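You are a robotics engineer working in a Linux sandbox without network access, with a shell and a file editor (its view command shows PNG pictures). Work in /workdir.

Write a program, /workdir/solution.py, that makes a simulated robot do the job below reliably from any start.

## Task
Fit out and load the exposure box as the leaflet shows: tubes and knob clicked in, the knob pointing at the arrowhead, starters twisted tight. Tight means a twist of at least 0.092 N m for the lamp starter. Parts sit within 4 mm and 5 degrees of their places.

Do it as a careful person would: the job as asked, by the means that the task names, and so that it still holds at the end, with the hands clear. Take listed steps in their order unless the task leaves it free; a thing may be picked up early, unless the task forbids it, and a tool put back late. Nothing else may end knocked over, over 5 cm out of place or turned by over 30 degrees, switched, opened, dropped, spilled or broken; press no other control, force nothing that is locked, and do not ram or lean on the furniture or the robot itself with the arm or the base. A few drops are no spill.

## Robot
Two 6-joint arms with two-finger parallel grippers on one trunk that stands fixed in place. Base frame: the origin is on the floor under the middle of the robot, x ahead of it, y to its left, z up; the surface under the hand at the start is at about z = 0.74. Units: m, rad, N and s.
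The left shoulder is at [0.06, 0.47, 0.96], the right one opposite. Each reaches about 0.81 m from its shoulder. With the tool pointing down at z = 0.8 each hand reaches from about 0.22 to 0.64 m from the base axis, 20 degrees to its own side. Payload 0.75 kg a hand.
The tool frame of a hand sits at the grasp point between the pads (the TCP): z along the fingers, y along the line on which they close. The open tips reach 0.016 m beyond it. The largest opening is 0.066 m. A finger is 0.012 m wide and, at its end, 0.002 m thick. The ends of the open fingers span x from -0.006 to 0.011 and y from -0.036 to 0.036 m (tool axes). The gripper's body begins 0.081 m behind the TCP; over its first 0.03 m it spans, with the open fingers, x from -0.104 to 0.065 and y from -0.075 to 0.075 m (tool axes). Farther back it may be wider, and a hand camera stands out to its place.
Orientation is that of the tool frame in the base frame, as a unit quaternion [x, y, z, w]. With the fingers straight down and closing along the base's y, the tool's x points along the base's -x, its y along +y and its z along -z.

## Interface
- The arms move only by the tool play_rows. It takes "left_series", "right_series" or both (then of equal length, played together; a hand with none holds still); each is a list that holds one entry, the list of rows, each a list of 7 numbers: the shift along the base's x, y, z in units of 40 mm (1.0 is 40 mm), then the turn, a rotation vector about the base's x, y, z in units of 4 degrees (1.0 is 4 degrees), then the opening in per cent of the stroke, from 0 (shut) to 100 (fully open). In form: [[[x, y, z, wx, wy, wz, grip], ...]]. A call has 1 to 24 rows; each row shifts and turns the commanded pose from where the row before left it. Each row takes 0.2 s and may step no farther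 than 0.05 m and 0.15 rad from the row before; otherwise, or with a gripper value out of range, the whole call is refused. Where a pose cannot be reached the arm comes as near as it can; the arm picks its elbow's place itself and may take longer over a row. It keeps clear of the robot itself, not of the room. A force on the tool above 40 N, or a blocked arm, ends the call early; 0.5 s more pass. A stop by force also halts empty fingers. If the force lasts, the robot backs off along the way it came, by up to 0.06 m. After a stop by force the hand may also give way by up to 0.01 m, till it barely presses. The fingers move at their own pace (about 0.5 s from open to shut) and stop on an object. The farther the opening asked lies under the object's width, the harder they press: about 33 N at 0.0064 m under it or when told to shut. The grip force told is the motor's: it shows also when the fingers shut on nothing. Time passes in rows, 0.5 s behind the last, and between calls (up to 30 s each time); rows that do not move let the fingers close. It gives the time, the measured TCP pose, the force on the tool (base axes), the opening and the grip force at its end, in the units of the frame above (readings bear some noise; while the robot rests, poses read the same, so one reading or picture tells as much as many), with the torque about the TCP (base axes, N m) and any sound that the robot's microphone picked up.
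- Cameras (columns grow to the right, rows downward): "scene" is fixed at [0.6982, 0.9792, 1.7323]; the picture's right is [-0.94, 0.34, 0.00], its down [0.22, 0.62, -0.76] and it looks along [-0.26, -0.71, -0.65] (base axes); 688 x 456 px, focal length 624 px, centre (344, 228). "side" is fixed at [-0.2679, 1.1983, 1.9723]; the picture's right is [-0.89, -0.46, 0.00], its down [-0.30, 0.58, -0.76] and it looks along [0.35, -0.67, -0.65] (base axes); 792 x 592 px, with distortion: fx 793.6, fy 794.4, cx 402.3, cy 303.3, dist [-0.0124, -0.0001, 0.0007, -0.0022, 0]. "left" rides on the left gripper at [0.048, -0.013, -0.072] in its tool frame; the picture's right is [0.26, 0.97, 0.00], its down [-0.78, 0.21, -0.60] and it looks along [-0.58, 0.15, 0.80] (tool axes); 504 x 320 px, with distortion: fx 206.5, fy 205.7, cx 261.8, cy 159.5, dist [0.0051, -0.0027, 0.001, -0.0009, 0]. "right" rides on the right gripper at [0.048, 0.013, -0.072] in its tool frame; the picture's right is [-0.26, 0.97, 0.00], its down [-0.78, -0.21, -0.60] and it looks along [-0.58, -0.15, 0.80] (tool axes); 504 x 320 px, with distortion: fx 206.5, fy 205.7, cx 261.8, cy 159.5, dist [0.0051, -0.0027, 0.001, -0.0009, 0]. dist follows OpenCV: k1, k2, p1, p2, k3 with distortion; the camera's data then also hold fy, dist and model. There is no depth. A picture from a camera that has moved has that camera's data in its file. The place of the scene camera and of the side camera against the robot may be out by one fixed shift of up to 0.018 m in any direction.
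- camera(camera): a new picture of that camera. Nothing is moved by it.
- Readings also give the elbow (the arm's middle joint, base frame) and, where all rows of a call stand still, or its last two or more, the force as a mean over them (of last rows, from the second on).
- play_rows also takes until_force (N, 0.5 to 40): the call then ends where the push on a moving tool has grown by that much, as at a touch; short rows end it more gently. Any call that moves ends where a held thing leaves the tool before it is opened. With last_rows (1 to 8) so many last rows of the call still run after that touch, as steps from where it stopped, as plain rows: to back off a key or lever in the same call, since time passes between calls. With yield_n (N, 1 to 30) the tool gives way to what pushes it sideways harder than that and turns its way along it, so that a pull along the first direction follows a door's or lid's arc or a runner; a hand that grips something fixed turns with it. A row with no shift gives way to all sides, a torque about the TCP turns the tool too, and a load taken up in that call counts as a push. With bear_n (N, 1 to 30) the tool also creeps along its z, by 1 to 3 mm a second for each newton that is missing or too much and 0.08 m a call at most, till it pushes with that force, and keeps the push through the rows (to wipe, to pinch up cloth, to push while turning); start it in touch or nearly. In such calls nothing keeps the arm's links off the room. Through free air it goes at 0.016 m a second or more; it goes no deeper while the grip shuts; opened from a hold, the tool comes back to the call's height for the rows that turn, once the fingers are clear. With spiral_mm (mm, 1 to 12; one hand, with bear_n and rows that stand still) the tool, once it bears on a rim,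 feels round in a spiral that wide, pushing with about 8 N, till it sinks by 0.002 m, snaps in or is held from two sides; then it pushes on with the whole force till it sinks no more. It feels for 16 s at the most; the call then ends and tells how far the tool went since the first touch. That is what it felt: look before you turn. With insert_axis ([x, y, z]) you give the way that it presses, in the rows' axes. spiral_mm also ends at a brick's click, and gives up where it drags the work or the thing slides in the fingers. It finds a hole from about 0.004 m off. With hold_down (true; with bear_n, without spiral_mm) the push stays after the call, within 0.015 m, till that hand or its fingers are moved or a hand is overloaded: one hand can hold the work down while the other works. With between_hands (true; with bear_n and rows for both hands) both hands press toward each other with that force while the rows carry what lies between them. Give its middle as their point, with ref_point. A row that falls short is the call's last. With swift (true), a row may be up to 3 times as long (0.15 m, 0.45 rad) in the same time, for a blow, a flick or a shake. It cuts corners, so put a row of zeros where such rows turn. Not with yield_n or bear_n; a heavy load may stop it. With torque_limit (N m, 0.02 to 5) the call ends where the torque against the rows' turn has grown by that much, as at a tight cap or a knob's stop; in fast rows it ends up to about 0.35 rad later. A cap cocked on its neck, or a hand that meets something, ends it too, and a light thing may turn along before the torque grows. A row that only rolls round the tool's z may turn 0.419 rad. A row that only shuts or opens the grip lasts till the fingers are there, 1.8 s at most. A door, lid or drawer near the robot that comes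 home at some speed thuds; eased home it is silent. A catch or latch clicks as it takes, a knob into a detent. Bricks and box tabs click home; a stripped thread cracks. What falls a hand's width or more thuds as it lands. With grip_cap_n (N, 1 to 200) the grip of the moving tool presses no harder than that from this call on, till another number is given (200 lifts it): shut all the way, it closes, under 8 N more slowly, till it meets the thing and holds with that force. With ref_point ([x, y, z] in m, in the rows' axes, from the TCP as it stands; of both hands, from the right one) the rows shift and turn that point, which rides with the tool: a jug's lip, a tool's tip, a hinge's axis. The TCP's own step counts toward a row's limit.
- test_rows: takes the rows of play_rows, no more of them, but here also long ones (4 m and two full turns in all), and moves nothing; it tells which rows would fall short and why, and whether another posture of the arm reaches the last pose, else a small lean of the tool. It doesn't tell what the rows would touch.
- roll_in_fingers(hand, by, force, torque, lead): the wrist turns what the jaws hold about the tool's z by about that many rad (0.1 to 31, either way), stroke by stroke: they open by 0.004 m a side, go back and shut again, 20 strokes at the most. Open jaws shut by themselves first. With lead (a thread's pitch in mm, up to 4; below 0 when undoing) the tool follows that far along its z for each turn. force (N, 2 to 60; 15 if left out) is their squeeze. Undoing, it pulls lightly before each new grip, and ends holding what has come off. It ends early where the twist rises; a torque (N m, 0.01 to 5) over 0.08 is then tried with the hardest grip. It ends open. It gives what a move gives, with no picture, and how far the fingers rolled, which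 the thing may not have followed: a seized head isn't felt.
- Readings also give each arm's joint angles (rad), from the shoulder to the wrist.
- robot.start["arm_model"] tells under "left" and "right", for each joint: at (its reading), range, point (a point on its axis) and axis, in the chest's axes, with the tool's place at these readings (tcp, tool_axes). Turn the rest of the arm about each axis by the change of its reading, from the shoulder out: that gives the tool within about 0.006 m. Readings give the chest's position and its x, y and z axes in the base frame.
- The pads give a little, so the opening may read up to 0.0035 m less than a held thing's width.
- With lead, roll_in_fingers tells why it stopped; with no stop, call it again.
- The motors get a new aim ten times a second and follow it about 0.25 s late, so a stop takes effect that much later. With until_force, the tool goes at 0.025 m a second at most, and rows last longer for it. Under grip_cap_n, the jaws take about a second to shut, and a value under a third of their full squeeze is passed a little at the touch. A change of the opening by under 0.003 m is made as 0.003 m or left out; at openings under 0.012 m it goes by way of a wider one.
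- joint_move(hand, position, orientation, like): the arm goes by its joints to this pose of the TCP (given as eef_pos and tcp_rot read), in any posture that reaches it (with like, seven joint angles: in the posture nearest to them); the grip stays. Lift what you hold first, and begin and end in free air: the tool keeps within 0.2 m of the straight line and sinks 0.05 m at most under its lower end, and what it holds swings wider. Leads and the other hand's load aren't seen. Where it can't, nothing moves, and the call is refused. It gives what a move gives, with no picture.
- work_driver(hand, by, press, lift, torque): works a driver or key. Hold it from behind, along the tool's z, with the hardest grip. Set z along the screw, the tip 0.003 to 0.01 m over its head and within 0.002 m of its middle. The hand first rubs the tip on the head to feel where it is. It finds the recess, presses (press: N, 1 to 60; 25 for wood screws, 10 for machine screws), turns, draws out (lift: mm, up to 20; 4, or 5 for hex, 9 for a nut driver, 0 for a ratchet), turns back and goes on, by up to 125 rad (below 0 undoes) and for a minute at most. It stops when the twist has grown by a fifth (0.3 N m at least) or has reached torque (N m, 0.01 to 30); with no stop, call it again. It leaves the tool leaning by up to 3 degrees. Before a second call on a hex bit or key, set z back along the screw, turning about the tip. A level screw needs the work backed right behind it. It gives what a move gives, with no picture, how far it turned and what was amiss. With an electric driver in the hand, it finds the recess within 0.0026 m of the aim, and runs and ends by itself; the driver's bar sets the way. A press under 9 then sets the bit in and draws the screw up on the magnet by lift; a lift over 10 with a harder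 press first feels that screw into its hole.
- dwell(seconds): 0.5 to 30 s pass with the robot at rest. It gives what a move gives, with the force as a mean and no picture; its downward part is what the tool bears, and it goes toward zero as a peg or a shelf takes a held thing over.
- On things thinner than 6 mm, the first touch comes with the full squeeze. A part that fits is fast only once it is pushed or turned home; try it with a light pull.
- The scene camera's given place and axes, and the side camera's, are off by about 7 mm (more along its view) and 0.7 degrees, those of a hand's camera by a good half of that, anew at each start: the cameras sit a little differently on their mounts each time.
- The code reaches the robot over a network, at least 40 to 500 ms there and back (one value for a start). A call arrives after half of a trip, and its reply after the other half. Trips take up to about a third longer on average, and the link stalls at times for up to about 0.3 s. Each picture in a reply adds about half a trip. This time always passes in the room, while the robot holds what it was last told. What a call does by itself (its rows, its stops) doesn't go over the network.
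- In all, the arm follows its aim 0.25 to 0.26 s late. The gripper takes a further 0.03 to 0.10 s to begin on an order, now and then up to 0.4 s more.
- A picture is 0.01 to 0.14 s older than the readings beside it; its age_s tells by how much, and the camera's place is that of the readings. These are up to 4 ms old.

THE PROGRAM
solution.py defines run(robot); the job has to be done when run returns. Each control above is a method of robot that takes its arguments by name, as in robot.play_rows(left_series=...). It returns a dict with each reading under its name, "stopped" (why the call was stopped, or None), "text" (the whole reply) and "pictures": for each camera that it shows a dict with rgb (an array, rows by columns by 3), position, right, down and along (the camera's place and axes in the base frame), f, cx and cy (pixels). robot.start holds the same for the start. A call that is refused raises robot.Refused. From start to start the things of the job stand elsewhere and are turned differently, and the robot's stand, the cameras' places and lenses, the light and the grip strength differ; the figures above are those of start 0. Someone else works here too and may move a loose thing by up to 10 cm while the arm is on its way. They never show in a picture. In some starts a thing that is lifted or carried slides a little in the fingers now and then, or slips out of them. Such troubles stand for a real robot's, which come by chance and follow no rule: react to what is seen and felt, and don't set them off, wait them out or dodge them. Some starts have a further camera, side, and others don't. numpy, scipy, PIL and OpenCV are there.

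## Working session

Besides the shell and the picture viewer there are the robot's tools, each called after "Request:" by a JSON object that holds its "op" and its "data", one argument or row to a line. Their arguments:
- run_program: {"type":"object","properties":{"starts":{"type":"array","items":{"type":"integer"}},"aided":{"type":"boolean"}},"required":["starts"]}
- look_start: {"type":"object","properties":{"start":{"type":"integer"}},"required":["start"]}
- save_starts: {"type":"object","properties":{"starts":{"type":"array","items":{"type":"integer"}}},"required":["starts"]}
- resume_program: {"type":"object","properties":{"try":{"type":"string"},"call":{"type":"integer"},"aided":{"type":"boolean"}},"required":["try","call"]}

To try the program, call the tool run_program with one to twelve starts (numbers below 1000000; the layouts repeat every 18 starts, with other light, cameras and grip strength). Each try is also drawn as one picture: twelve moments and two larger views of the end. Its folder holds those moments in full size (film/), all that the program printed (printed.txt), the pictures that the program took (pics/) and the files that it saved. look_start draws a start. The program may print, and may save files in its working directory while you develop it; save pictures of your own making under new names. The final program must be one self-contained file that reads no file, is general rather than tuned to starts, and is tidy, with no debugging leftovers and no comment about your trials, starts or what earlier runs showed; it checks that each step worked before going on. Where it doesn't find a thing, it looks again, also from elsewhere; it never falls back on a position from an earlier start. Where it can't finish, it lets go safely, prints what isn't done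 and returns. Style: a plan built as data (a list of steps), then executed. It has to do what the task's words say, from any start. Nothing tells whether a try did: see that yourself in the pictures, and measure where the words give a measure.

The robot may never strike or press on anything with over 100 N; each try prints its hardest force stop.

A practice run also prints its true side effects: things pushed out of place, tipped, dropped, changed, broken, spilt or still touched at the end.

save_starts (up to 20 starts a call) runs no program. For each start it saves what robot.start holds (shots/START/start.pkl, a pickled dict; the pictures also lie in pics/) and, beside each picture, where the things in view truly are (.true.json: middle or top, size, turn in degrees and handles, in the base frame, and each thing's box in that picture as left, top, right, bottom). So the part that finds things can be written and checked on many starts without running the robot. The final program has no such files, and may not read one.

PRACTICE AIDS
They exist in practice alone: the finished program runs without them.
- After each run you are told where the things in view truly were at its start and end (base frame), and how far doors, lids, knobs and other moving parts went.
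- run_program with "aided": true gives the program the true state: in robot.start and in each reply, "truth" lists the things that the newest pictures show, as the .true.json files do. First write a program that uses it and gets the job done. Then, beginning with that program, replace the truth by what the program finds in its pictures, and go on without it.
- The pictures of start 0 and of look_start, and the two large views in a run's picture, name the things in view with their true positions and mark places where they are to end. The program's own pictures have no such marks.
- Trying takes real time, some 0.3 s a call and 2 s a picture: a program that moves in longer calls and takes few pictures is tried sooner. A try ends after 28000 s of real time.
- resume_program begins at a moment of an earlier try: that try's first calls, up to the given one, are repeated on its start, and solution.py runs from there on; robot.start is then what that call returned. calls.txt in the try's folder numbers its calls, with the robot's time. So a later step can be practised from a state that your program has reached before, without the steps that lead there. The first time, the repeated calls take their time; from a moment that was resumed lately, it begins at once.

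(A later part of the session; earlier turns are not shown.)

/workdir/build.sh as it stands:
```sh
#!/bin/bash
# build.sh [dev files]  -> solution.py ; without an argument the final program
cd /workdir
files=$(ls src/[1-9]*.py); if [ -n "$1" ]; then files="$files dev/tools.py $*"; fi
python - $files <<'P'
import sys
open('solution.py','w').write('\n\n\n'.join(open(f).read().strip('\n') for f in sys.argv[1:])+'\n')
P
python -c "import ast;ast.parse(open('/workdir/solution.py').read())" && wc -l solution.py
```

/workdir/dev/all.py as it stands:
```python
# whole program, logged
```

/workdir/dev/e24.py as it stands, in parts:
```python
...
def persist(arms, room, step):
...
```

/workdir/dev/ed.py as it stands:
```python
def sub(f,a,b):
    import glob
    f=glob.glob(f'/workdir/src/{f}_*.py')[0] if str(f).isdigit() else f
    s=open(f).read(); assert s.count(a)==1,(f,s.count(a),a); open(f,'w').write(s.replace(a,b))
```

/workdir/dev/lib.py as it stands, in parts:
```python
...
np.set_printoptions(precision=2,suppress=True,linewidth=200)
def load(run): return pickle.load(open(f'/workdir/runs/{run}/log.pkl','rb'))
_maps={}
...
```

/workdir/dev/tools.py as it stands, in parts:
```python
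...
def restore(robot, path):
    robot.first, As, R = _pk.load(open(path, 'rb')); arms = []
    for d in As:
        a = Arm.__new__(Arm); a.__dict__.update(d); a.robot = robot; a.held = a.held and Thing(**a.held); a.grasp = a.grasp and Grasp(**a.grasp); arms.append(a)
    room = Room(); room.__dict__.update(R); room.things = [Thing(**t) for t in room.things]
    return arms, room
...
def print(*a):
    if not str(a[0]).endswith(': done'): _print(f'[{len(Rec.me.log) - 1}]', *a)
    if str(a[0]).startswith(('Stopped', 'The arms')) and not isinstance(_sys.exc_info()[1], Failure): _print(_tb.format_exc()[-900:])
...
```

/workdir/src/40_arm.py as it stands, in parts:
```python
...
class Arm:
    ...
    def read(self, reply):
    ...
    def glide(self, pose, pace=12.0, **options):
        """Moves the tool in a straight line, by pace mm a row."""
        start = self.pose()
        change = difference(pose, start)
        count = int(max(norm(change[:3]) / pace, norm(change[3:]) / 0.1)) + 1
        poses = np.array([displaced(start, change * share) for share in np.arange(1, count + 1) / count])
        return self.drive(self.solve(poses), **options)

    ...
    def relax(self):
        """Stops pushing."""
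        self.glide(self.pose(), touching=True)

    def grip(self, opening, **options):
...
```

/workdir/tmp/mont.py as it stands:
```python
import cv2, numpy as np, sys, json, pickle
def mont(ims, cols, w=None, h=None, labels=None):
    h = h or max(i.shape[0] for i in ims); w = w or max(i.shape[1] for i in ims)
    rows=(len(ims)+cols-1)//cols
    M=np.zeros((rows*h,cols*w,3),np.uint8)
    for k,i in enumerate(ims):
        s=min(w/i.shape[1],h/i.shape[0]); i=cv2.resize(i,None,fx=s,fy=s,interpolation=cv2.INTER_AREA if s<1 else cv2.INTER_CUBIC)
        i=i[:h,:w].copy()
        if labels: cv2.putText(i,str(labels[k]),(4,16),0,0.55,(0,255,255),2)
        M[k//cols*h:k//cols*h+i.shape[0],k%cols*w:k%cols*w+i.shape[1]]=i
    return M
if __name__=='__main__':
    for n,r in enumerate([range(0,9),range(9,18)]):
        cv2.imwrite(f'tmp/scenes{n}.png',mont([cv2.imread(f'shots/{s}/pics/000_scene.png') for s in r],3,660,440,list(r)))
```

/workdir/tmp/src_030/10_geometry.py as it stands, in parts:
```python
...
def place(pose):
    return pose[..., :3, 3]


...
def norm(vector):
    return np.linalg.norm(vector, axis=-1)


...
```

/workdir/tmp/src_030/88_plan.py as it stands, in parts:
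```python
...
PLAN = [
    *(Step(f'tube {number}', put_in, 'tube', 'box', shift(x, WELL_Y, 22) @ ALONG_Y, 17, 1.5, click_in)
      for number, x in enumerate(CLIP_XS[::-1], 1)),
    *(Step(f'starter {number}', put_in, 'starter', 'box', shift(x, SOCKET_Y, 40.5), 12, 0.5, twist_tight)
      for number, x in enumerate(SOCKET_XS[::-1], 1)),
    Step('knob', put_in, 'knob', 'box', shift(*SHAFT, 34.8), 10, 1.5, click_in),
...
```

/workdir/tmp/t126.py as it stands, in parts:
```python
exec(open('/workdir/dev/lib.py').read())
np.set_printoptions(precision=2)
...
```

```bash
cd /workdir; cat > tmp/t128.py <<'E'
exec(open('/workdir/dev/lib.py').read())
np.set_printoptions(precision=1)
R={}
for run in sorted(os.listdir('/workdir/runs')):
    if run<'027': continue
    try: log=load(run)
    except Exception: continue
    for i,(n,kw,r,t) in enumerate(log):
        st=t.get('stack',[])
        if 'relax' in st:
            who=st[st.index('relax')-1]; d=place(t['pose'])-place(log[i-1][3]['pose'])
            R.setdefault(who,[]).append(d)
            if d[2]>3.5 or norm(d[:2])>3.5: print(run,i,t['step'],who,d,'elbow %.2f'%t['joints'][2], 'r',norm((place(t['pose'])-(60,470*(1 if t['side']=='left' else -1),0))[:2]).round())
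for k,v in R.items(): print(k,len(v),np.percentile(np.array(v)[:,2],[0,5,25,50,75,95,100]),np.percentile(norm(np.array(v)[:,:2]),[50,95,100]))
log=load('034_start5015')
for i in range(356,367):
    t=log[i][3]
    if 'aim' in t: print(i,t['stack'][-4:-2],np.round(t['joints'],3).tolist(),'cmd-q',1000*(t['aims'][-1]-t['joints']),'aim corr',1000*(t['aim']-t['aims'][-1]),'q-goal',1000*(t['joints']-t['path'][-1]) if 'path' in t else '')
E
python tmp/t128.py
```

```text
027_start121 410 starter 3 twist_tight [0.7 0.4 5.6] elbow 0.58 r 590.0
028_start200 215 starter 1 set_down [ 1.3 -3.7  2.6] elbow 1.78 r 503.0
030_start208 508 weight 2 lay_in [1.  1.9 4.7] elbow 0.76 r 652.0
033_start217 411 weight 1 lay_in [-0.2  1.7  4.5] elbow 0.64 r 585.0
033_start224 413 weight 1 lay_in [1.2 1.2 5. ] elbow 0.77 r 621.0
034_start5015 364 starter 3 twist_tight [1.2 2.  8.7] elbow 0.67 r 626.0
set_down 292 [-1.3 -0.8 -0.   0.   0.4  1.   2.6] [0.6 1.4 3.9]
push_till_click 143 [-1.  -0.8 -0.   0.1  0.6  1.2  1.9] [0.6 1.4 1.6]
twist_tight 108 [-2.7 -1.2 -0.2  0.   0.8  2.   8.7] [0.4 1.2 2.3]
lay_in 105 [-1.  -0.1  0.   0.4  0.9  3.   5. ] [0.4 1.3 2.1]
356 ['lift_out', 'glide'] [0.637, 0.539, 1.705, -0.065, 0.689, 0.068] cmd-q [  0.  -45.3 -17.   -0.4  -3.3   2.1] aim corr [0. 0. 0. 0. 0. 0.] q-goal [ 0.2 -0.9 -3.6  1.2  5.5 -4.6]
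357 ['lower_into', 'travel'] [0.913, 0.965, 0.759, -0.07, 1.204, 0.099] cmd-q [ -3.2   1.3 -39.5   4.3  -1.3  -7.6] aim corr [0. 0. 0. 0. 0. 0.] q-goal [  5.2 -15.5  14.4  -3.5  -4.9   4.3]
358 ['lower_into', 'glide'] [0.909, 0.99, 0.789, -0.068, 1.155, 0.099] cmd-q [ -3.1  -6.8 -31.1   2.4   9.7  -6.6] aim corr [0. 0. 0. 0. 0. 0.] q-goal [  1.1  -7.4  23.2  -1.2 -15.9   3.4]
360 ['settle', 'nudge'] [0.909, 0.99, 0.791, -0.068, 1.143, 0.098] cmd-q [  0.  -35.9 -18.4  -0.5  -0.7   1.1] aim corr [0. 0. 0. 0. 0. 0.] q-goal [ 0.   0.   2.  -0.5 -5.7 -1.6]
361 ['sinks_in', 'glide'] [0.909, 1.037, 0.717, -0.063, 1.194, 0.096] cmd-q [  0.  -15.  -12.8  -0.2  -5.2   2.1] aim corr [0. 0. 0. 0. 0. 0.] q-goal [  0.9   0.7 -12.1   1.4   7.5  -1.1]
362 ['sinks_in', 'glide'] [0.908, 1.056, 0.702, -0.063, 1.206, 0.094] cmd-q [  1.  -20.7  13.1   0.4 -11.    2.1] aim corr [0. 0. 0. 0. 0. 0.] q-goal [ -1.  19. -15.   0.  12.  -2.]
363 ['sinks_in', 'glide'] [0.908, 1.056, 0.702, -0.065, 1.197, 0.094] cmd-q [ -0.  -68.8  25.5  -1.6 -31.6   6.9] aim corr [0. 0. 0. 0. 0. 0.] q-goal [ -0.1  10.7 -33.3  -0.4  25.6  -3.5]
364 ['relax', 'glide'] [0.908, 1.059, 0.667, -0.063, 1.227, 0.094] cmd-q [  0.  -39.3  18.6  -2.4 -31.8   0.1] aim corr [0. 0. 0. 0. 0. 0.] q-goal [ -0.   3. -35.   2.  30.  -0.]
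365 ['twist_tight', 'let_go'] [0.908, 1.059, 0.667, -0.063, 1.22, 0.094] cmd-q [  0.  -39.3  18.6  -2.4 -24.8   0.1] aim corr [0. 0. 0. 0. 0. 0.] q-goal 
366 ['let_go', 'glide'] [0.908, 1.026, 0.557, -0.061, 1.361, 0.086] cmd-q [ -0.  -60.1 -14.7  -2.4  -4.7   2.6] aim corr [0. 0. 0. 0. 0. 0.] q-goal [  0.2   1.6 -10.6   1.2   7.1  -5.2]
```

```bash
cd /workdir; cat > tmp/ed1.py <<'E'
exec(open('dev/ed.py').read())
sub(40,'''        """Stops pushing."""
        self.glide(self.pose(), touching=True)
''','''        """Stops pushing. A stretched arm may spring up at that, and is then brought down again."""
        pose = self.pose()
        for _ in range(3):
            self.glide(pose, touching=True)
            if self.pose()[Z, 3] < pose[Z, 3] + 3:
                break
''')
E
python tmp/ed1.py
cat > dev/e27.py <<'E'
def main(robot):
    arms, room = restore(robot, CK)
    for step in PLAN[5:6]:
        persist(arms, room, step)
E
ls runs/034_start5015/ | head -30; sed -n '348,366p' runs/034_start5015/calls.txt | cut -c1-150; cat dev/e24.py | head -30
```

```text
calls.txt
ck_109_tube2.pkl
ck_151_tube3.pkl
ck_191_starter1.pkl
ck_268_starter2.pkl
ck_349_starter3.pkl
ck_450_knob.pkl
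ck_474_glass.pkl
ck_498_screen.pkl
ck_520_pad.pkl
ck_556_weight1.pkl
ck_591_weight2.pkl
ck_629_centring.pkl
ck_74_tube1.pkl
film
film.png
log.pkl
pics
printed.txt
solution.py
348 634.6 s play_rows
349 634.8 s camera
350 639.5 s play_rows
351 643.0 s play_rows
352 643.1 s camera
353 644.6 s play_rows
354 646.0 s play_rows
355 647.0 s play_rows
356 648.5 s play_rows
357 652.0 s play_rows
358 653.2 s play_rows
359 653.3 s camera
360 654.5 s play_rows
361 656.0 s play_rows
362 657.0 s play_rows
363 658.0 s play_rows
364 659.1 s play_rows
365 660.1 s play_rows
366 662.0 s play_rows
# the whole job; then the stack is pushed off centre and trued up again
def offsets():
    T = {}
    for e in Rec.me.log: T.update(dict(map(true_pose, e[2].get('truth', []))))
    return [np.round(to_vector(inverse(T['box']) @ T[k])[:2] - (0, WELL_Y)) for k in ('screen', 'pad')]
_persist2 = persist
def persist(arms, room, step):
    _persist2(arms, room, step)
    if step.name != 'centring': return
    print('true', *offsets())
    part = room.fitted('pad'); leg = next_leg(arms, room, part, part.pose); a = Rec.me.time * 7.3
    Rec.me.step = 'push'
    close_on(leg.arm, room, part, as_seen(hover(arms, room, leg), room, leg.arm, part) @ leg.tool)
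    centre_in(leg.arm, room, shift(6 * np.cos(a), 6 * np.sin(a)) @ leg.arm.source)[0].fitted = True
    leg.arm.view(); print('pushed', *offsets())
    _persist2(arms, room, step); print('true', *offsets())
```

```bash
cd /workdir; cat > dev/e27.py <<'E'
def main(robot):
    arms, room = restore(robot, '/workdir/runs/034_start5015/ck_349_starter3.pkl')
    persist(arms, room, PLAN[5])
E
./build.sh dev/e27.py
```

```text
2107 solution.py
```

Request:
{"op": "resume_program", "data": {
  "try": "runs/034_start5015",
  "call": 349,
  "aided": true
}}

```text
start 5015: the program ran to its end; ended at 699 s after 44 calls; force stops 0; side effects: none; picture: runs/035_start5015/film.png
truly, at the start (base frame, m): framed glass middle [0.66, 0.432, 0.749], turned 13.0 degrees; pink coated screen middle [0.417, 0.383, 0.754], turned -75.0 degrees; pressure pad middle [0.353, -0.217, 0.765], turned -2.0 degrees; red ring weight middle [0.326, -0.421, 0.75], turned 73.0 degrees; red ring weight middle [0.461, -0.309, 0.75], turned -157.0 degrees; lamp tube middle [0.55, -0.211, 0.753], turned -100.0 degrees; lamp starter middle [0.424, -0.123, 0.75], turned 28.0 degrees; lamp tube middle [0.585, -0.217, 0.753], turned -100.0 degrees; lamp starter middle [0.545, -0.106, 0.75], turned -171.0 degrees; lamp tube middle [0.621, -0.223, 0.753], turned -100.0 degrees; lamp starter middle [0.449, -0.194, 0.758], turned -88.0 degrees; timer knob middle [0.344, -0.319, 0.748], turned 178.0 degrees; exposure box middle [0.485, 0.101, 0.767], turned -90.0 degrees; tube rest middle [0.586, -0.217, 0.746], turned -100.0 degrees
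truly, at the end (base frame, m): framed glass middle [0.66, 0.432, 0.749], turned 13.0 degrees; pink coated screen middle [0.417, 0.383, 0.754], turned -75.0 degrees; pressure pad middle [0.353, -0.217, 0.765], turned -2.0 degrees; red ring weight middle [0.326, -0.421, 0.75], turned 73.0 degrees; red ring weight middle [0.461, -0.309, 0.75], turned -157.0 degrees; lamp tube middle [0.527, 0.15, 0.762], turned -90.0 degrees; lamp starter middle [0.494, 0.009, 0.78], turned 163.0 degrees; lamp tube middle [0.485, 0.151, 0.762], turned -90.0 degrees; lamp starter middle [0.539, 0.008, 0.78], turned -135.0 degrees; lamp tube middle [0.443, 0.151, 0.762], turned -90.0 degrees; lamp starter middle [0.449, 0.009, 0.78], turned -177.0 degrees; timer knob middle [0.344, -0.319, 0.748], turned 178.0 degrees; exposure box middle [0.485, 0.102, 0.767], turned -90.0 degrees; tube rest middle [0.586, -0.217, 0.746], turned -100.0 degrees; exposure leaflet middle [0.797, 0.068, 0.873], turned -100.0 degrees
time 698.5 cpu 2 calls 45
```

```bash
cd /workdir; python dev/tr.py 035_start5015 6 24 | cut -c1-200
```

```text
6 r close_on>glide (452.1,-193.2,37.8) err(-0.4,-0.4,-0.6) F(1,0,4) g34.3
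7 r fetch>close_on>grip (452.4,-193.7,37.5) F(3,2,3) g19.4
8 r lift_out>glide (451.3,-194.8,62.3) err(-1.1,-1.1,-0.2) F(-1,-1,-6) g19.4 held(451.2,-194.9,41.9) true(450.8,-195.2,43.0) 0
9 r lower_into>travel (453.4,13.0,99.3) err(1.6,3.1,4.4)
10 r lower_into>glide (450.8,9.3,80.0) err(-0.9,-0.6,1.1) F(4,5,4) g19.4 held(450.8,9.2,59.6) true(450.6,8.8,60.0) 0
11 r lower_into>look_in_hand seen(0.0,0.3,0.4) inhand(-0.3,-0.2,-0.6)(0.1,-0.9,-0.0) est-true(0.4,1.4,0.3) tilt0.0
12 r settle>nudge (450.4,9.3,78.8) err(-0.7,-0.5,-1.4) F(-4,-5,-1) g19.4 held(450.5,9.2,59.0) true(450.6,8.8,60.0) 0
13 r settle>nudge (450.6,9.6,78.9) err(-0.5,-0.2,-0.1) F(-6,-9,-2) g19.4 held(450.8,9.6,59.1) true(450.6,8.8,60.0) 0
14 r sinks_in>glide (452.6,12.8,71.4) err(0.8,2.4,3.7) F(-15,-17,3) g19.4 held(452.6,12.6,51.6) true(452.6,10.8,51.0) 1
15 r sinks_in>glide (453.0,12.3,71.0) err(0.4,-0.5,-0.4) push9 F(-7,-9,7) g19.4 held(452.9,12.1,51.2) true(452.6,10.8,51.0) 1
16 r lower_into>glide (450.6,9.9,75.7) err(-1.1,-0.2,-2.5) F(8,12,-4) g19.4 held(450.3,9.5,56.0) true(449.6,8.8,56.0) 2
17 r lower_into>look_in_hand seen(-0.4,0.3,-0.1) inhand(-0.1,-0.0,0.1)(0.0,-0.4,-0.0) est-true(0.8,0.7,-0.1) tilt2.0
18 r settle>nudge (452.1,11.8,76.1) err(0.9,1.3,0.3) F(0,-0,-1) g19.4 held(452.1,11.6,56.3) true(451.6,10.8,57.0) 1
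19 r settle>nudge (450.4,9.7,76.2) err(-0.7,-0.9,0.4) F(-1,-1,-2) g19.4 held(450.3,9.3,56.4) true(450.6,8.8,57.0) 2
20 r settle>nudge (451.8,11.5,77.8) err(0.7,0.9,1.4) F(2,3,-1) g19.4 held(451.8,11.3,58.0) true(451.6,9.8,58.0) 1
21 r settle>nudge (451.5,11.1,77.2) err(0.3,0.5,-0.5) F(12,14,-2) g19.4 held(451.5,10.8,57.3) true(451.6,9.8,58.0) 1
22 r settle>nudge (449.8,8.9,75.2) err(-1.4,-1.7,-1.8) F(8,9,-2) g19.4 held(449.6,8.4,55.4) true(449.6,6.8,56.0) 2
23 r settle>glide (451.3,10.2,75.6) err(0.1,-0.3,-2.2) F(-6,-8,-4) g19.4 held(451.3,9.9,55.7) true(450.6,8.8,56.0) 1
24 r sinks_in>glide (451.1,10.6,69.8) err(-0.0,0.1,2.6) F(-3,-5,3) g19.4 held(451.1,10.4,50.0) true(450.6,8.8,50.0) 1
```

```bash
cd /workdir; ./build.sh dev/all.py
```

```text
2105 solution.py
```

Request:
{"op": "run_program", "data": {
  "starts": [700002,700011,700012,700014,700018,700019],
  "aided": true
}}

```text
start 700002: the program ran to its end; ended at 834 s after 471 calls; force stops 0; side effects: none; picture: runs/036_start700002/film.png
truly, at the start (base frame, m): framed glass middle [0.557, 0.316, 0.749], turned -170.0 degrees; pink coated screen middle [0.288, 0.374, 0.754], turned 105.0 degrees; pressure pad middle [0.236, -0.295, 0.765], turned -94.0 degrees; red ring weight middle [0.486, -0.538, 0.75], turned -110.0 degrees; red ring weight middle [0.26, -0.443, 0.75], turned -105.0 degrees; lamp tube middle [0.445, -0.353, 0.753], turned -111.0 degrees; lamp starter middle [0.312, -0.279, 0.75], turned 87.0 degrees; lamp tube middle [0.478, -0.366, 0.753], turned -111.0 degrees; lamp starter middle [0.353, -0.256, 0.758], turned -60.0 degrees; lamp tube middle [0.61, -0.427, 0.748], turned 88.0 degrees; lamp starter middle [0.374, -0.394, 0.75], turned -162.0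 degrees; timer knob middle [0.355, -0.517, 0.748], turned 97.0 degrees; tube rest middle [0.479, -0.366, 0.746], turned -111.0 degrees; exposure box middle [0.385, -0.049, 0.767], turned -90.0 degrees; exposure leaflet middle [0.631, -0.058, 0.873], turned -92.0 degrees
truly, at the end (base frame, m): framed glass middle [0.384, -0.001, 0.795], turned -90.0 degrees; pink coated screen middle [0.384, -0.001, 0.805], turned -90.0 degrees; pressure pad middle [0.385, -0.001, 0.818], turned -90.0 degrees; red ring weight middle [0.386, -0.043, 0.824], turned -40.0 degrees; red ring weight middle [0.385, 0.041, 0.824], turned 158.0 degrees; lamp tube middle [0.427, 0.0, 0.762], turned -90.0 degrees; lamp starter middle [0.395, -0.142, 0.78], turned -137.0 degrees; lamp tube middle [0.385, 0.0, 0.762], turned -90.0 degrees; lamp starter middle [0.44, -0.142, 0.78], turned -143.0 degrees; lamp tube middle [0.343, 0.0, 0.762], turned 90.0 degrees; lamp starter middle [0.35, -0.142, 0.78], turned -117.0 degrees; timer knob middle [0.327, -0.183, 0.783], turned -91.0 degrees; tube rest middle [0.477, -0.366, 0.746], turned -111.0 degrees
[455] centring, attempt 1: the pad or the screen was 2.8 mm off
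time 834.2 cpu 67 calls 472

start 700011: the program ran to its end; ended at 814 s after 450 calls; force stops 0; side effects: none; picture: runs/036_start700011/film.png
truly, at the start (base frame, m): framed glass middle [0.571, 0.321, 0.749], turned 144.0 degrees; pink coated screen middle [0.335, 0.23, 0.754], turned -70.0 degrees; pressure pad middle [0.255, -0.338, 0.765], turned -83.0 degrees; red ring weight middle [0.287, -0.533, 0.75], turned -75.0 degrees; red ring weight middle [0.555, -0.506, 0.75], turned 139.0 degrees; lamp tube middle [0.431, -0.303, 0.753], turned -95.0 degrees; lamp starter middle [0.262, -0.2, 0.75], turned -80.0 degrees; lamp tube middle [0.467, -0.306, 0.753], turned -95.0 degrees; lamp starter middle [0.344, -0.274, 0.75], turned -167.0 degrees; lamp tube middle [0.503, -0.309, 0.753], turned -95.0 degrees; lamp starter middle [0.366, -0.369, 0.75], turned -102.0 degrees; timer knob middle [0.449, -0.418, 0.748], turned -163.0 degrees; exposure box middle [0.385, -0.049, 0.767], turned -90.0 degrees; tube rest middle [0.467, -0.306, 0.746], turned -95.0 degrees; exposure leaflet middle [0.656, -0.05, 0.873], turned -92.0 degrees
truly, at the end (base frame, m): framed glass middle [0.384, 0.0, 0.795], turned -90.0 degrees; pink coated screen middle [0.386, 0.0, 0.805], turned -90.0 degrees; pressure pad middle [0.384, 0.001, 0.818], turned -90.0 degrees; red ring weight middle [0.384, -0.041, 0.824], turned 8.0 degrees; red ring weight middle [0.384, 0.043, 0.824], turned -145.0 degrees; lamp tube middle [0.427, 0.0, 0.762], turned -90.0 degrees; lamp starter middle [0.395, -0.142, 0.78], turned 71.0 degrees; lamp tube middle [0.385, 0.0, 0.762], turned -90.0 degrees; lamp starter middle [0.44, -0.142, 0.78], turned 177.0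 degrees; lamp tube middle [0.343, 0.0, 0.762], turned -90.0 degrees; lamp starter middle [0.35, -0.142, 0.78], turned -165.0 degrees; timer knob middle [0.327, -0.183, 0.783], turned -90.0 degrees; tube rest middle [0.466, -0.306, 0.746], turned -94.0 degrees
time 814.4 cpu 66 calls 451

start 700012: the program ran to its end; ended at 957 s after 480 calls; force stops 0; side effects: none; picture: runs/036_start700012/film.png
truly, at the start (base frame, m): framed glass middle [0.557, 0.468, 0.749], turned -117.0 degrees; pink coated screen middle [0.334, 0.392, 0.754], turned -71.0 degrees; pressure pad middle [0.295, -0.228, 0.765], turned -90.0 degrees; red ring weight middle [0.32, -0.408, 0.75], turned 51.0 degrees; red ring weight middle [0.284, -0.022, 0.75], turned -174.0 degrees; lamp tube middle [0.474, -0.252, 0.748], turned -87.0 degrees; lamp starter middle [0.529, -0.196, 0.758], turned -106.0 degrees; lamp tube middle [0.632, -0.235, 0.753], turned -78.0 degrees; lamp starter middle [0.405, -0.179, 0.758], turned -79.0 degrees; lamp tube middle [0.667, -0.227, 0.753], turned -78.0 degrees; lamp starter middle [0.382, -0.322, 0.75], turned -112.0 degrees; timer knob middle [0.272, -0.343, 0.748], turned -83.0 degrees; exposure box middle [0.435, 0.051, 0.767], turned -90.0 degrees; exposure leaflet middle [0.729, 0.09, 0.873], turned -98.0 degrees
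truly, at the end (base frame, m): framed glass middle [0.434, 0.099, 0.795], turned -90.0 degrees; pink coated screen middle [0.436, 0.101, 0.805], turned -90.0 degrees; pressure pad middle [0.436, 0.101, 0.818], turned 90.0 degrees; red ring weight middle [0.436, 0.06, 0.824], turned -65.0 degrees; red ring weight middle [0.437, 0.142, 0.824], turned 98.0 degrees; lamp tube middle [0.477, 0.1, 0.762], turned -90.0 degrees; lamp starter middle [0.49, -0.042, 0.78], turned 129.0 degrees; lamp tube middle [0.435, 0.1, 0.762], turned 90.0 degrees; lamp starter middle [0.445, -0.042, 0.78], turned 175.0 degrees; lamp tube middle [0.393, 0.1, 0.762], turned -90.0 degrees; lamp starter middle [0.4, -0.042, 0.78], turned 165.0 degrees; timer knob middle [0.377, -0.083, 0.783], turned -91.0 degrees
[426] weight 1, attempt 1: the weight slipped from the fingers
time 956.7 cpu 71 calls 481

start 700014: the program ran to its end; ended at 980 s after 527 calls; force stops 0; side effects: none; picture: runs/036_start700014/film.png
truly, at the start (base frame, m): framed glass middle [0.61, 0.496, 0.749], turned -46.0 degrees; pink coated screen middle [0.363, 0.429, 0.754], turned 68.0 degrees; pressure pad middle [0.307, -0.213, 0.765], turned -88.0 degrees; red ring weight middle [0.359, -0.345, 0.75], turned 100.0 degrees; red ring weight middle [0.543, -0.314, 0.75], turned -105.0 degrees; lamp tube middle [0.47, -0.159, 0.753], turned -93.0 degrees; lamp starter middle [0.364, -0.094, 0.758], turned -99.0 degrees; lamp tube middle [0.506, -0.161, 0.753], turned -93.0 degrees; lamp starter middle [0.275, -0.099, 0.75], turned -10.0 degrees; lamp tube middle [0.542, -0.163, 0.753], turned -93.0 degrees; lamp starter middle [0.479, -0.286, 0.75], turned -84.0 degrees;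 timer knob middle [0.4, -0.264, 0.748], turned 1.0 degrees; exposure box middle [0.435, 0.101, 0.767], turned -90.0 degrees; tube rest middle [0.507, -0.161, 0.746], turned -93.0 degrees; exposure leaflet middle [0.703, 0.119, 0.873], turned -97.0 degrees
truly, at the end (base frame, m): framed glass middle [0.435, 0.149, 0.795], turned -90.0 degrees; pink coated screen middle [0.434, 0.149, 0.805], turned -90.0 degrees; pressure pad middle [0.435, 0.15, 0.818], turned -91.0 degrees; red ring weight middle [0.435, 0.108, 0.824], turned 128.0 degrees; red ring weight middle [0.436, 0.192, 0.824], turned -50.0 degrees; lamp tube middle [0.477, 0.15, 0.762], turned -90.0 degrees; lamp starter middle [0.489, 0.007, 0.78], turned 95.0 degrees; lamp tube middle [0.435, 0.15, 0.762], turned -90.0 degrees; lamp starter middle [0.444, 0.008, 0.78], turned 164.0 degrees; lamp tube middle [0.393, 0.15, 0.762], turned -90.0 degrees; lamp starter middle [0.399, 0.008, 0.78], turned 163.0 degrees; timer knob middle [0.376, -0.033, 0.783], turned -91.0 degrees
time 979.6 cpu 75 calls 528

start 700018: the program ran to its end; ended at 1191 s after 634 calls; force stops 0; side effects: none; picture: runs/036_start700018/film.png
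truly, at the start (base frame, m): framed glass middle [0.503, 0.417, 0.749], turned -89.0 degrees; pink coated screen middle [0.285, 0.464, 0.754], turned -71.0 degrees; pressure pad middle [0.23, -0.065, 0.765], turned -91.0 degrees; red ring weight middle [0.245, -0.376, 0.75], turned -172.0 degrees; red ring weight middle [0.36, -0.401, 0.75], turned 65.0 degrees; lamp tube middle [0.448, -0.2, 0.753], turned -90.0 degrees; lamp starter middle [0.359, -0.111, 0.75], turned -34.0 degrees; lamp tube middle [0.484, -0.2, 0.753], turned -90.0 degrees; lamp starter middle [0.326, -0.188, 0.75], turned -25.0 degrees; lamp tube middle [0.656, -0.164, 0.748], turned 89.0 degrees; lamp starter middle [0.288, -0.246, 0.75], turned 10.0 degrees; timer knob middle [0.32, -0.335, 0.748], turned -42.0 degrees; exposure box middle [0.385, 0.101, 0.767], turned -90.0 degrees; tube rest middle [0.485, -0.2, 0.746], turned -90.0 degrees; exposure leaflet middle [0.705, 0.23, 0.873], turned -89.0 degrees
truly, at the end (base frame, m): framed glass middle [0.385, 0.149, 0.795], turned -90.0 degrees; pink coated screen middle [0.383, 0.149, 0.805], turned -90.0 degrees; pressure pad middle [0.385, 0.149, 0.818], turned -90.0 degrees; red ring weight middle [0.385, 0.191, 0.824], turned 81.0 degrees; red ring weight middle [0.384, 0.107, 0.824], turned -84.0 degrees; lamp tube middle [0.427, 0.15, 0.762], turned -90.0 degrees; lamp starter middle [0.44, 0.007, 0.78], turned 77.0 degrees; lamp tube middle [0.385, 0.15, 0.762], turned -90.0 degrees; lamp starter middle [0.395, 0.008, 0.78], turned 47.0 degrees; lamp tube middle [0.343, 0.15, 0.762], turned 90.0 degrees; lamp starter middle [0.35, 0.008, 0.78], turned 75.0 degrees; timer knob middle [0.327, -0.033, 0.783], turned -90.0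 degrees; tube rest middle [0.481, -0.201, 0.746], turned -90.0 degrees
[383] screen, attempt 1: the screen is 7.8 mm and 0.4 degrees off
[619] centring, attempt 1: the pad or the screen was 3.3 mm off
time 1191.0 cpu 74 calls 635

start 700019: the program ran to its end; ended at 930 s after 553 calls; force stops 0; side effects: none; picture: runs/036_start700019/film.png
truly, at the start (base frame, m): framed glass middle [0.521, 0.287, 0.749], turned 84.0 degrees; pink coated screen middle [0.306, 0.414, 0.754], turned -8.0 degrees; pressure pad middle [0.238, -0.312, 0.765], turned -88.0 degrees; red ring weight middle [0.464, -0.545, 0.75], turned -51.0 degrees; red ring weight middle [0.312, -0.505, 0.75], turned 82.0 degrees; lamp tube middle [0.448, -0.35, 0.753], turned -90.0 degrees; lamp starter middle [0.457, -0.233, 0.75], turned 91.0 degrees; lamp tube middle [0.614, -0.364, 0.748], turned -61.0 degrees; lamp starter middle [0.326, -0.298, 0.75], turned 159.0 degrees; lamp tube middle [0.52, -0.35, 0.753], turned -90.0 degrees; lamp starter middle [0.336, -0.364, 0.758], turned -115.0 degrees; timer knob middle [0.298, -0.431, 0.748], turned 159.0 degrees; exposure box middle [0.385, -0.049, 0.767], turned -90.0 degrees; tube rest middle [0.485, -0.35, 0.746], turned -90.0 degrees; exposure leaflet middle [0.687, -0.064, 0.873], turned -96.0 degrees
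truly, at the end (base frame, m): framed glass middle [0.385, -0.001, 0.795], turned -90.0 degrees; pink coated screen middle [0.386, -0.002, 0.805], turned -90.0 degrees; pressure pad middle [0.384, -0.001, 0.818], turned 90.0 degrees; red ring weight middle [0.384, -0.043, 0.824], turned 33.0 degrees; red ring weight middle [0.385, 0.042, 0.824], turned 22.0 degrees; lamp tube middle [0.427, 0.0, 0.762], turned -90.0 degrees; lamp starter middle [0.44, -0.142, 0.78], turned 171.0 degrees; lamp starter middle [0.395, -0.142, 0.78], turned -112.0 degrees; lamp tube middle [0.385, 0.0, 0.762], turned -90.0 degrees; lamp starter middle [0.35, -0.142, 0.78], turned 178.0 degrees; timer knob middle [0.327, -0.183, 0.783], turned -90.0 degrees; tube rest middle [0.483, -0.35, 0.746], turned -90.0 degrees
[369] pad, attempt 1: the pad slipped from the fingers
[382] pad, attempt 2: the pad slipped from the fingers
[419] pad, attempt 3: the pad is 3.6 mm and 0.8 degrees off
[538] centring, attempt 1: the pad or the screen was 3.8 mm off
time 929.7 cpu 79 calls 554
```

```bash
cd /workdir; python dev/tr.py 036_start700018 366 410 | cut -c1-210; echo; python dev/tr.py 036_start700019 360 445 | cut -c1-210
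```

```text
366 l close_on>glide (344.4,473.8,55.3) err(0.3,-0.6,-1.1) F(2,0,5) g32.8
367 l close_on>glide (344.8,474.2,32.3) err(0.6,-0.2,-0.1) F(3,-1,4) g32.8
368 l fetch>close_on>grip (344.8,474.2,32.3) F(2,-1,6) g17.4
369 l lift_out>glide (344.7,474.1,57.0) err(-0.1,-0.1,-0.4) F(-0,1,-9) g17.4 held(291.8,460.7,24.0) true(291.5,461.0,25.0) 0 yaw18/18
370 l lower_into>travel (444.6,140.6,122.0) err(0.8,-1.4,3.1)
371 l lower_into>glide (443.0,142.4,101.4) err(-0.8,0.4,-1.5) F(-2,2,2) g17.4 held(388.6,146.6,68.6) true(388.4,147.0,69.0) 0 yaw-1/-1
372 l lower_into>look_in_hand seen(-0.1,0.2,-0.2) inhand(-0.6,-0.1,-0.5)(0.2,-0.2,0.2) est-true(0.1,-1.0,1.1) tilt0.0
373 l settle>nudge (444.2,142.4,99.9) err(0.5,-0.5,-1.6) F(4,-3,-2) g17.4 held(389.8,145.5,67.2) true(389.3,146.0,68.0) 0 yaw-1/-0
374 l settle>nudge (443.3,143.2,100.9) err(-0.4,0.3,1.0) F(-1,2,-4) g17.4 held(388.8,146.7,68.4) true(388.4,147.0,68.0) 0 yaw-1/-1
375 l sinks_in>glide (442.6,143.3,93.2) err(-1.2,0.4,1.9) F(2,-2,5) g17.4 held(388.1,146.6,60.6) true(388.4,147.0,61.0) 2 yaw-1/-1
376 l sinks_in>glide (444.3,141.8,86.4) err(0.5,-1.1,2.1) F(-7,5,2) g17.4 held(390.0,145.0,53.5) true(390.3,146.0,54.0) 2 yaw-1/-1
377 l sinks_in>glide (444.9,141.3,87.0) err(1.1,-1.6,5.2) F(-7,6,1) g17.4 held(390.6,144.3,54.0) true(390.3,145.0,54.0) 2 yaw-1/-1
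378 l centre_in>glide (444.9,141.2,91.0) err(0.1,-0.0,2.1) F(1,-2,-8) g17.4 held(390.7,144.2,58.0) true(390.3,145.0,59.0) 2 yaw-1/-1
379 l settle>nudge (443.1,142.8,90.7) err(-0.6,-0.2,-0.3) F(8,-7,-4) g17.4 held(388.7,146.0,58.0) true(388.4,147.0,59.0) 2 yaw-1/-1
380 l centre_in>let_go>grip (441.8,144.0,90.7) F(0,0,-3) g26.4 held(387.1,147.3,58.3) true(388.4,147.0,51.0) 0 yaw-1/-1
381 l let_go>glide (441.5,144.9,142.1) err(-0.3,0.9,1.4) F(0,0,-6) g26.4
382 l look>travel (380.6,112.6,198.1) err(-0.0,-0.7,1.0)
383 l look seen(-0.3,-0.0,0.0) misfit -2.2 3.9 6.3 | 0.2 -0.2 0.3 SETBACK the screen is 7.8 mm and 0.4 degrees off
384 l clear_hands>grip (381.2,112.7,198.3) F(2,-2,3) g36.4
385 l clear_hands>glide (380.6,115.0,240.4) err(-0.6,2.3,2.1) F(-1,0,-5) g36.4
386 l look>travel (373.0,67.4,241.4) err(0.3,-0.1,0.7)
387 l take_stock>look box 388.9 97.0
388 l look>travel (380.4,112.5,214.4) err(-0.3,-0.9,-2.6)
389 l take_stock>look leg ('left', 0, 18, 0, ([387., 150.,  57.]), ([389., 146.,  51.]), True)
390 l hover>travel (333.7,145.9,138.9) err(1.2,-1.1,-1.3)
391 l fetch>hover
392 l close_on>glide (331.5,150.2,112.3) err(-1.2,0.1,-1.2) F(0,1,4) g33.4
393 l close_on>glide (332.5,149.3,90.1) err(-0.3,-0.8,0.6) F(1,-2,4) g33.4
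394 l fetch>close_on>grip (332.6,149.2,89.3) F(1,-3,10) g17.4
395 l lift_out>glide (333.1,147.8,114.9) err(0.5,-1.4,0.7) F(0,-0,-7) g17.4 held(387.7,152.1,82.4) true(388.3,146.0,77.0) 0 yaw-1/180
396 l lower_into>travel (335.2,141.7,119.4) err(0.4,-1.0,0.7)
397 l lower_into>glide (334.8,143.4,102.7) err(-0.0,0.8,-0.0) F(0,-2,3) g17.4 held(389.3,146.9,70.0) true(389.3,141.0,64.0) 1 yaw-1/179
398 l lower_into>look_in_hand seen(-0.1,-0.3,0.6) inhand(-0.3,0.1,5.9)(-0.1,-0.6,0.1) est-true(0.1,5.6,1.1) tilt1.0
399 l settle>glide (336.3,142.1,108.2) err(1.7,0.1,-0.0) F(0,0,-8) g17.4 held(390.8,145.9,69.4) true(391.3,140.0,70.0) 1 yaw-1/180
400 l settle>nudge (336.2,142.3,108.7) err(1.0,0.2,0.4) F(4,-5,-2) g17.4 held(390.6,145.8,69.8) true(390.3,140.0,70.0) 1 yaw-1/179
401 l settle>nudge (334.5,141.2,108.7) err(-0.6,-0.9,0.0) F(1,-2,-3) g17.4 held(388.6,144.5,69.3) true(389.3,139.0,70.0) 1 yaw-1/179
402 l settle>nudge (335.3,141.6,108.7) err(0.2,-0.5,-0.0) F(4,-5,-2) g17.4 held(389.5,144.9,69.6) true(389.3,139.0,70.0) 1 yaw-1/179
403 l sinks_in>glide (333.5,142.1,98.7) err(-1.2,0.0,0.5) F(1,0,4) g17.4 held(388.1,145.6,60.2) true(388.3,140.0,60.0) 3 yaw-1/179
404 l sinks_in>glide (333.3,142.3,95.7) err(-1.4,0.2,4.5) F(-5,5,12) g17.4 held(387.8,146.0,57.0) true(388.3,140.0,58.0) 4 yaw-1/179
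405 l sinks_in>glide (333.1,142.5,95.2) err(-0.2,0.3,-0.5) push9 F(7,-8,13) g17.4 held(387.6,146.3,56.5) true(388.3,140.0,58.0) 4 yaw-1/179
406 l lower_into>glide (333.4,142.7,108.6) err(-1.4,0.3,-0.1) F(-1,-0,-8) g17.4 held(388.0,146.6,70.0) true(388.3,140.0,71.0) 4 yaw-1/180
407 l lower_into>look_in_hand seen(-0.7,0.4,-0.1) inhand(-1.8,-0.0,-0.4)(-0.1,-4.0,-0.3) est-true(-0.3,4.8,-0.7) tilt4.0
408 l settle>glide (333.9,142.5,106.9) err(-0.2,0.2,-0.1) F(-6,10,-1) g17.4 held(388.2,146.5,68.6) true(388.3,141.0,69.0) 1 yaw-1/179
409 l sinks_in>glide (334.0,143.5,98.1) err(-0.1,1.2,1.1) F(1,-1,4) g17.4 held(388.5,147.9,60.0) true(388.3,141.0,60.0) 3 yaw-1/180
410 l sinks_in>glide (334.9,142.2,95.8) err(0.8,-0.1,5.8) F(-3,3,15) g17.4 held(389.6,146.5,57.9) true(389.3,141.0,58.0) 4 yaw-1/180

360 l look seen(-0.3,1.2,0.7) misfit -0.0 -1.2 -1.5 | -0.2 0.0 0.4 leg ('right', 0, 14, 0, ([ 242., -311.,   -0.]), ([389.,  -2.,  53.]), True)
362 l make_way>travel (326.2,471.0,314.2) err(0.0,0.8,-0.4)
363 r hover>travel (244.8,-309.1,88.6) err(0.2,1.8,-4.4)
364 r fetch>hover
365 r close_on>glide (245.2,-312.1,67.1) err(0.2,0.9,0.0) F(2,2,6) g32.0
366 r close_on>glide (244.4,-314.0,43.1) err(-0.7,-1.0,0.1) F(2,3,5) g32.0
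367 r fetch>close_on>grip (244.7,-313.8,43.1) F(3,2,12) g15.3
368 r lift_out>glide (244.3,-314.5,68.8) err(-0.5,-0.7,0.7) F(0,0,-2) g0.0 held(241.6,-314.7,25.8) true(242.1,-315.8,0.0) 0 yaw2/2 STOP stopped in row 4 (right hand): the held thing left the tool;
369 r lower_into>travel (393.8,0.4,152.2) err(2.2,2.4,8.1) SETBACK the pad slipped from the fingers
370 r clear_hands>grip (393.7,1.7,152.5) F(-9,-12,-0) g29.9
371 r clear_hands>glide (393.5,1.7,192.9) err(-0.2,-0.1,0.4) F(-15,-21,-5) g29.9
372 r look>travel (406.1,-57.5,245.4) err(-2.3,0.3,0.7)
373 r take_stock>look box 389.0 -49.7
374 r look>travel (400.6,-19.4,283.0) err(1.1,-0.8,-0.1)
375 r take_stock>look leg ('right', 0, 14, 0, ([ 242., -315.,   -0.]), ([389.,  -2.,  53.]), True)
376 r hover>travel (246.7,-313.5,91.2) err(2.2,1.9,-1.7)
377 r fetch>hover
378 r close_on>glide (245.9,-315.2,64.8) err(0.6,0.3,-2.2) F(2,2,5) g33.0
379 r close_on>glide (245.9,-316.2,41.4) err(0.6,-0.7,-1.6) F(2,2,6) g33.0
380 r fetch>close_on>grip (246.3,-316.3,41.2) F(1,2,10) g15.3
381 r lift_out>glide (245.9,-317.9,65.8) err(-0.4,-1.6,-0.4) F(-4,-2,-9) g15.3 held(241.8,-318.3,24.6) true(242.1,-317.8,19.0) 0 yaw2/2
382 r lower_into>travel (315.5,-150.9,152.9) err(-77.3,-149.0,10.7) STOP stopped in row 12 (right hand): the held thing left the tool SETBACK the pad slipped from the fingers
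383 r clear_hands>grip (315.4,-150.8,152.9) F(1,2,-0) g29.9
384 r clear_hands>glide (317.6,-149.0,199.9) err(2.2,1.8,7.0) F(-1,-1,-6) g29.9
385 r look>travel (399.6,-65.7,247.9) err(-2.2,0.6,3.1)
386 r take_stock>look box 389.0 -49.7
387 r look>travel (330.4,-164.9,284.5) err(2.2,-1.2,-1.2)
388 r take_stock>look leg ('right', 4, 14, 7, ([ 281., -198.,   23.]), ([389.,  -2.,  53.]), True)
389 r hover>travel (266.9,-201.1,111.1) err(2.3,0.9,0.3)
390 r fetch>hover
391 r close_on>glide (264.9,-201.4,85.3) err(-0.2,0.8,-0.6) F(3,2,5) g33.0
392 r close_on>glide (263.8,-202.5,60.0) err(-1.2,-0.3,-1.9) F(1,3,5) g33.0
393 r fetch>close_on>grip (263.6,-202.4,60.0) F(-2,-0,7) g15.5
394 r lift_out>glide (262.6,-205.5,82.5) err(-1.0,-3.1,-2.5) F(0,-1,-10) g15.5 held(280.7,-201.3,46.4) true(270.1,-202.8,44.0) 37 yaw10/10
396 r lower_into>travel (386.7,0.2,145.2) err(0.3,2.2,3.7)
397 r lower_into>glide (385.3,-0.2,127.0) err(-1.1,1.8,1.5) F(0,2,3) g15.3 held(388.0,0.2,86.5) true(386.0,-0.7,85.0) 4 yaw-179/-180
398 r lower_into>look_in_hand seen(0.2,1.0,-0.1) inhand(-3.1,0.4,-1.8)(-0.2,-3.3,-0.1) est-true(-1.6,0.5,1.9) tilt4.0
399 r settle>glide (388.8,-0.1,125.5) err(0.8,0.6,1.5) F(9,17,-3) g15.3 held(390.3,-0.3,85.5) true(391.0,-0.7,84.0) 1 yaw-179/-179
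400 r settle>nudge (386.8,-1.2,123.7) err(-1.3,-0.7,-1.4) F(-1,-4,-3) g15.3 held(387.9,-1.5,83.6) true(389.0,-1.7,82.0) 1 yaw-179/-180
401 r settle>nudge (388.6,-0.3,124.6) err(0.8,0.3,0.4) F(1,3,-1) g15.3 held(390.1,-0.5,84.6) true(391.0,-0.7,84.0) 1 yaw-179/-179
402 r settle>nudge (387.3,-0.3,124.0) err(-0.7,0.3,-0.4) F(1,-0,-3) g15.3 held(388.5,-0.5,83.9) true(390.0,-0.7,83.0) 1 yaw-179/-180
403 r settle>nudge (388.4,-1.1,125.0) err(0.6,-0.5,0.8) F(-3,-7,-4) g15.3 held(389.8,-1.4,85.0) true(391.0,-1.7,84.0) 1 yaw-179/-180
404 r settle>nudge (387.5,-0.0,124.6) err(-0.5,0.6,-0.2) F(-1,-0,-2) g15.3 held(388.7,-0.0,84.5) true(390.0,-0.7,83.0) 1 yaw-180/-180
405 r sinks_in>glide (389.4,0.5,118.5) err(1.4,1.2,4.5) F(0,2,6) g15.3 held(391.2,0.5,78.5) true(392.0,0.3,78.0) 1 yaw-180/-179
406 r sinks_in>glide (388.0,0.6,116.7) err(-1.4,0.2,-1.8) push9 F(0,-0,6) g15.3 held(389.4,0.7,76.6) true(391.0,0.3,76.0) 4 yaw-180/-179
407 r lower_into>glide (389.5,-2.8,124.5) err(1.8,-1.0,-0.6) F(-1,-2,-8) g15.3 held(390.5,-3.1,84.4) true(392.0,-2.7,83.0) 4 yaw-180/-179
408 r lower_into>look_in_hand seen(0.6,-0.0,-0.7) inhand(6.3,0.8,0.6)(-0.6,0.3,0.0) est-true(4.4,-1.1,3.8) tilt4.0
409 r settle>glide (384.3,-2.0,121.4) err(1.8,-0.8,0.5) F(8,16,-4) g15.3 held(391.7,-2.7,83.9) true(387.0,-1.7,80.0) 5 yaw-180/-180
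410 r settle>nudge (382.5,-1.2,120.5) err(-0.3,0.1,-0.1) F(-3,-7,-3) g15.3 held(389.5,-1.7,82.8) true(385.0,-0.7,79.0) 5 yaw-180/-180
411 r sinks_in>glide (382.2,-0.5,110.4) err(-0.3,0.8,-0.5) F(2,2,3) g15.3 held(389.3,-1.1,72.8) true(385.0,-0.7,69.0) 5 yaw-180/-180
412 r sinks_in>glide (382.5,-0.9,103.5) err(-0.0,0.3,-0.5) F(1,4,3) g15.3 held(389.4,-1.6,65.8) true(385.0,-0.7,62.0) 4 yaw-180/-180
413 r sinks_in>glide (384.8,0.1,94.7) err(2.2,1.4,6.2) F(3,5,7) g15.5 held(392.2,-0.3,57.1) true(387.0,0.3,54.0) 1 yaw-179/-179
414 r centre_in>glide (383.9,0.3,96.2) err(-0.8,0.2,-0.4) F(1,3,-5) g15.3 held(391.2,-0.1,58.6) true(386.0,0.3,56.0) 0 yaw-179/-179
415 r settle>nudge (382.2,-0.2,96.4) err(-0.7,0.2,0.7) F(2,2,-3) g15.3 held(389.0,-0.5,58.7) true(384.0,-0.7,55.0) 1 yaw-180/180
416 r centre_in>let_go>grip (382.3,-0.9,95.9) F(6,12,-1) g22.3 held(389.2,-1.2,58.3) true(384.0,-0.7,53.0) 0 yaw-180/180
417 r let_go>glide (380.8,-1.8,144.5) err(-1.5,-0.9,-1.5) F(-1,-2,-6) g22.3
418 r look>travel (367.2,-3.6,213.5) err(-1.1,-0.1,0.8)
419 r look seen(-1.2,0.4,-1.0) misfit -3.5 0.7 -0.0 | -0.8 0.2 0.1 SETBACK the pad is 3.6 mm and 0.8 degrees off
420 r clear_hands>grip (368.1,-3.9,215.4) F(-2,-2,-6) g32.3
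421 r clear_hands>glide (366.9,-5.1,253.3) err(-1.2,-1.3,-2.1) F(-9,-18,-7) g32.3
422 r look>travel (370.0,-48.4,246.3) err(1.8,-1.4,1.6)
423 r take_stock>look box 389.0 -49.7
424 r look>travel (367.4,-2.4,233.2) err(-0.9,1.1,0.5)
425 r take_stock>look leg ('left', 0, 14, 1, ([384.,  -0.,  52.]), ([389.,  -2.,  53.]), True)
427 r make_way>travel (325.5,-471.0,314.3) err(-0.5,0.1,-1.6)
428 l hover>travel (387.0,-0.7,143.7) err(-0.4,-1.5,-1.7)
429 l fetch>hover
430 l close_on>glide (388.9,-1.2,118.9) err(1.6,-1.5,-1.7) F(4,-4,4) g32.5
431 l settle>nudge (386.7,0.5,119.5) err(-0.6,0.3,0.6) F(-5,7,-2) g32.5
432 l close_on>glide (387.7,-0.4,95.9) err(0.4,-0.6,-0.8) F(5,-5,3) g32.5
433 l fetch>close_on>grip (386.8,0.3,91.5) F(-4,6,1) g15.3
434 l lift_out>glide (386.9,0.1,115.8) err(0.1,-0.2,-0.7) F(-1,0,-7) g15.3 held(384.5,-0.3,78.0) true(384.0,0.3,78.0) 0 yaw-180/-0
435 l lower_into>travel (392.1,-1.1,138.2) err(0.7,0.8,-0.6)
436 l lower_into>glide (392.4,-3.4,122.7) err(0.9,-1.5,-0.1) F(5,-4,4) g15.3 held(389.8,-3.5,84.9) true(389.0,-3.7,83.0) 1 yaw-180/0
437 l lower_into>look_in_hand seen(-0.0,-0.3,0.2) inhand(0.6,-0.0,1.0)(0.1,-0.3,-0.0) est-true(0.2,0.2,0.9) tilt1.0
438 l settle>nudge (391.5,-1.8,120.4) err(-0.6,0.4,-2.3) F(5,-6,-2) g15.3 held(388.3,-1.4,81.6) true(389.0,-1.7,82.0) 1 yaw-180/0
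439 l settle>nudge (392.4,-3.1,121.5) err(0.5,-0.8,1.2) F(7,-12,-0) g15.3 held(389.5,-3.0,82.7) true(390.0,-2.7,82.0) 1 yaw-180/0
440 l settle>nudge (391.4,-2.0,121.5) err(-0.5,0.2,0.0) F(2,-3,-3) g15.3 held(388.3,-1.7,82.7) true(389.0,-1.7,82.0) 1 yaw-180/0
441 l sinks_in>glide (392.4,-3.4,117.1) err(0.2,-1.3,4.1) F(-12,16,2) g15.3 held(389.2,-3.5,78.3) true(389.0,-3.7,78.0) 1 yaw-180/0
442 l sinks_in>glide (389.6,-3.4,112.9) err(-2.8,-0.0,-4.2) push9 F(6,-10,7) g15.3 held(386.3,-3.3,74.1) true(387.0,-3.7,75.0) 6 yaw-180/-0
443 l sinks_in>glide (390.5,-4.7,110.8) err(-1.7,-2.6,4.8) F(5,-8,10) g15.3 held(387.4,-4.9,72.0) true(388.0,-4.7,72.0) 9 yaw-180/0
444 l sinks_in>glide (388.1,-4.3,104.9) err(-2.4,0.4,-6.0) push9 F(5,-10,6) g15.5 held(384.9,-4.3,66.1) true(385.0,-4.7,65.0) 17 yaw-180/0
445 l sinks_in>glide (389.9,-4.9,104.5) err(-2.3,-2.8,14.0) F(4,-9,20) g15.3 held(387.0,-5.3,65.7) true(386.0,-5.7,65.0) 17 yaw-180/-0
```

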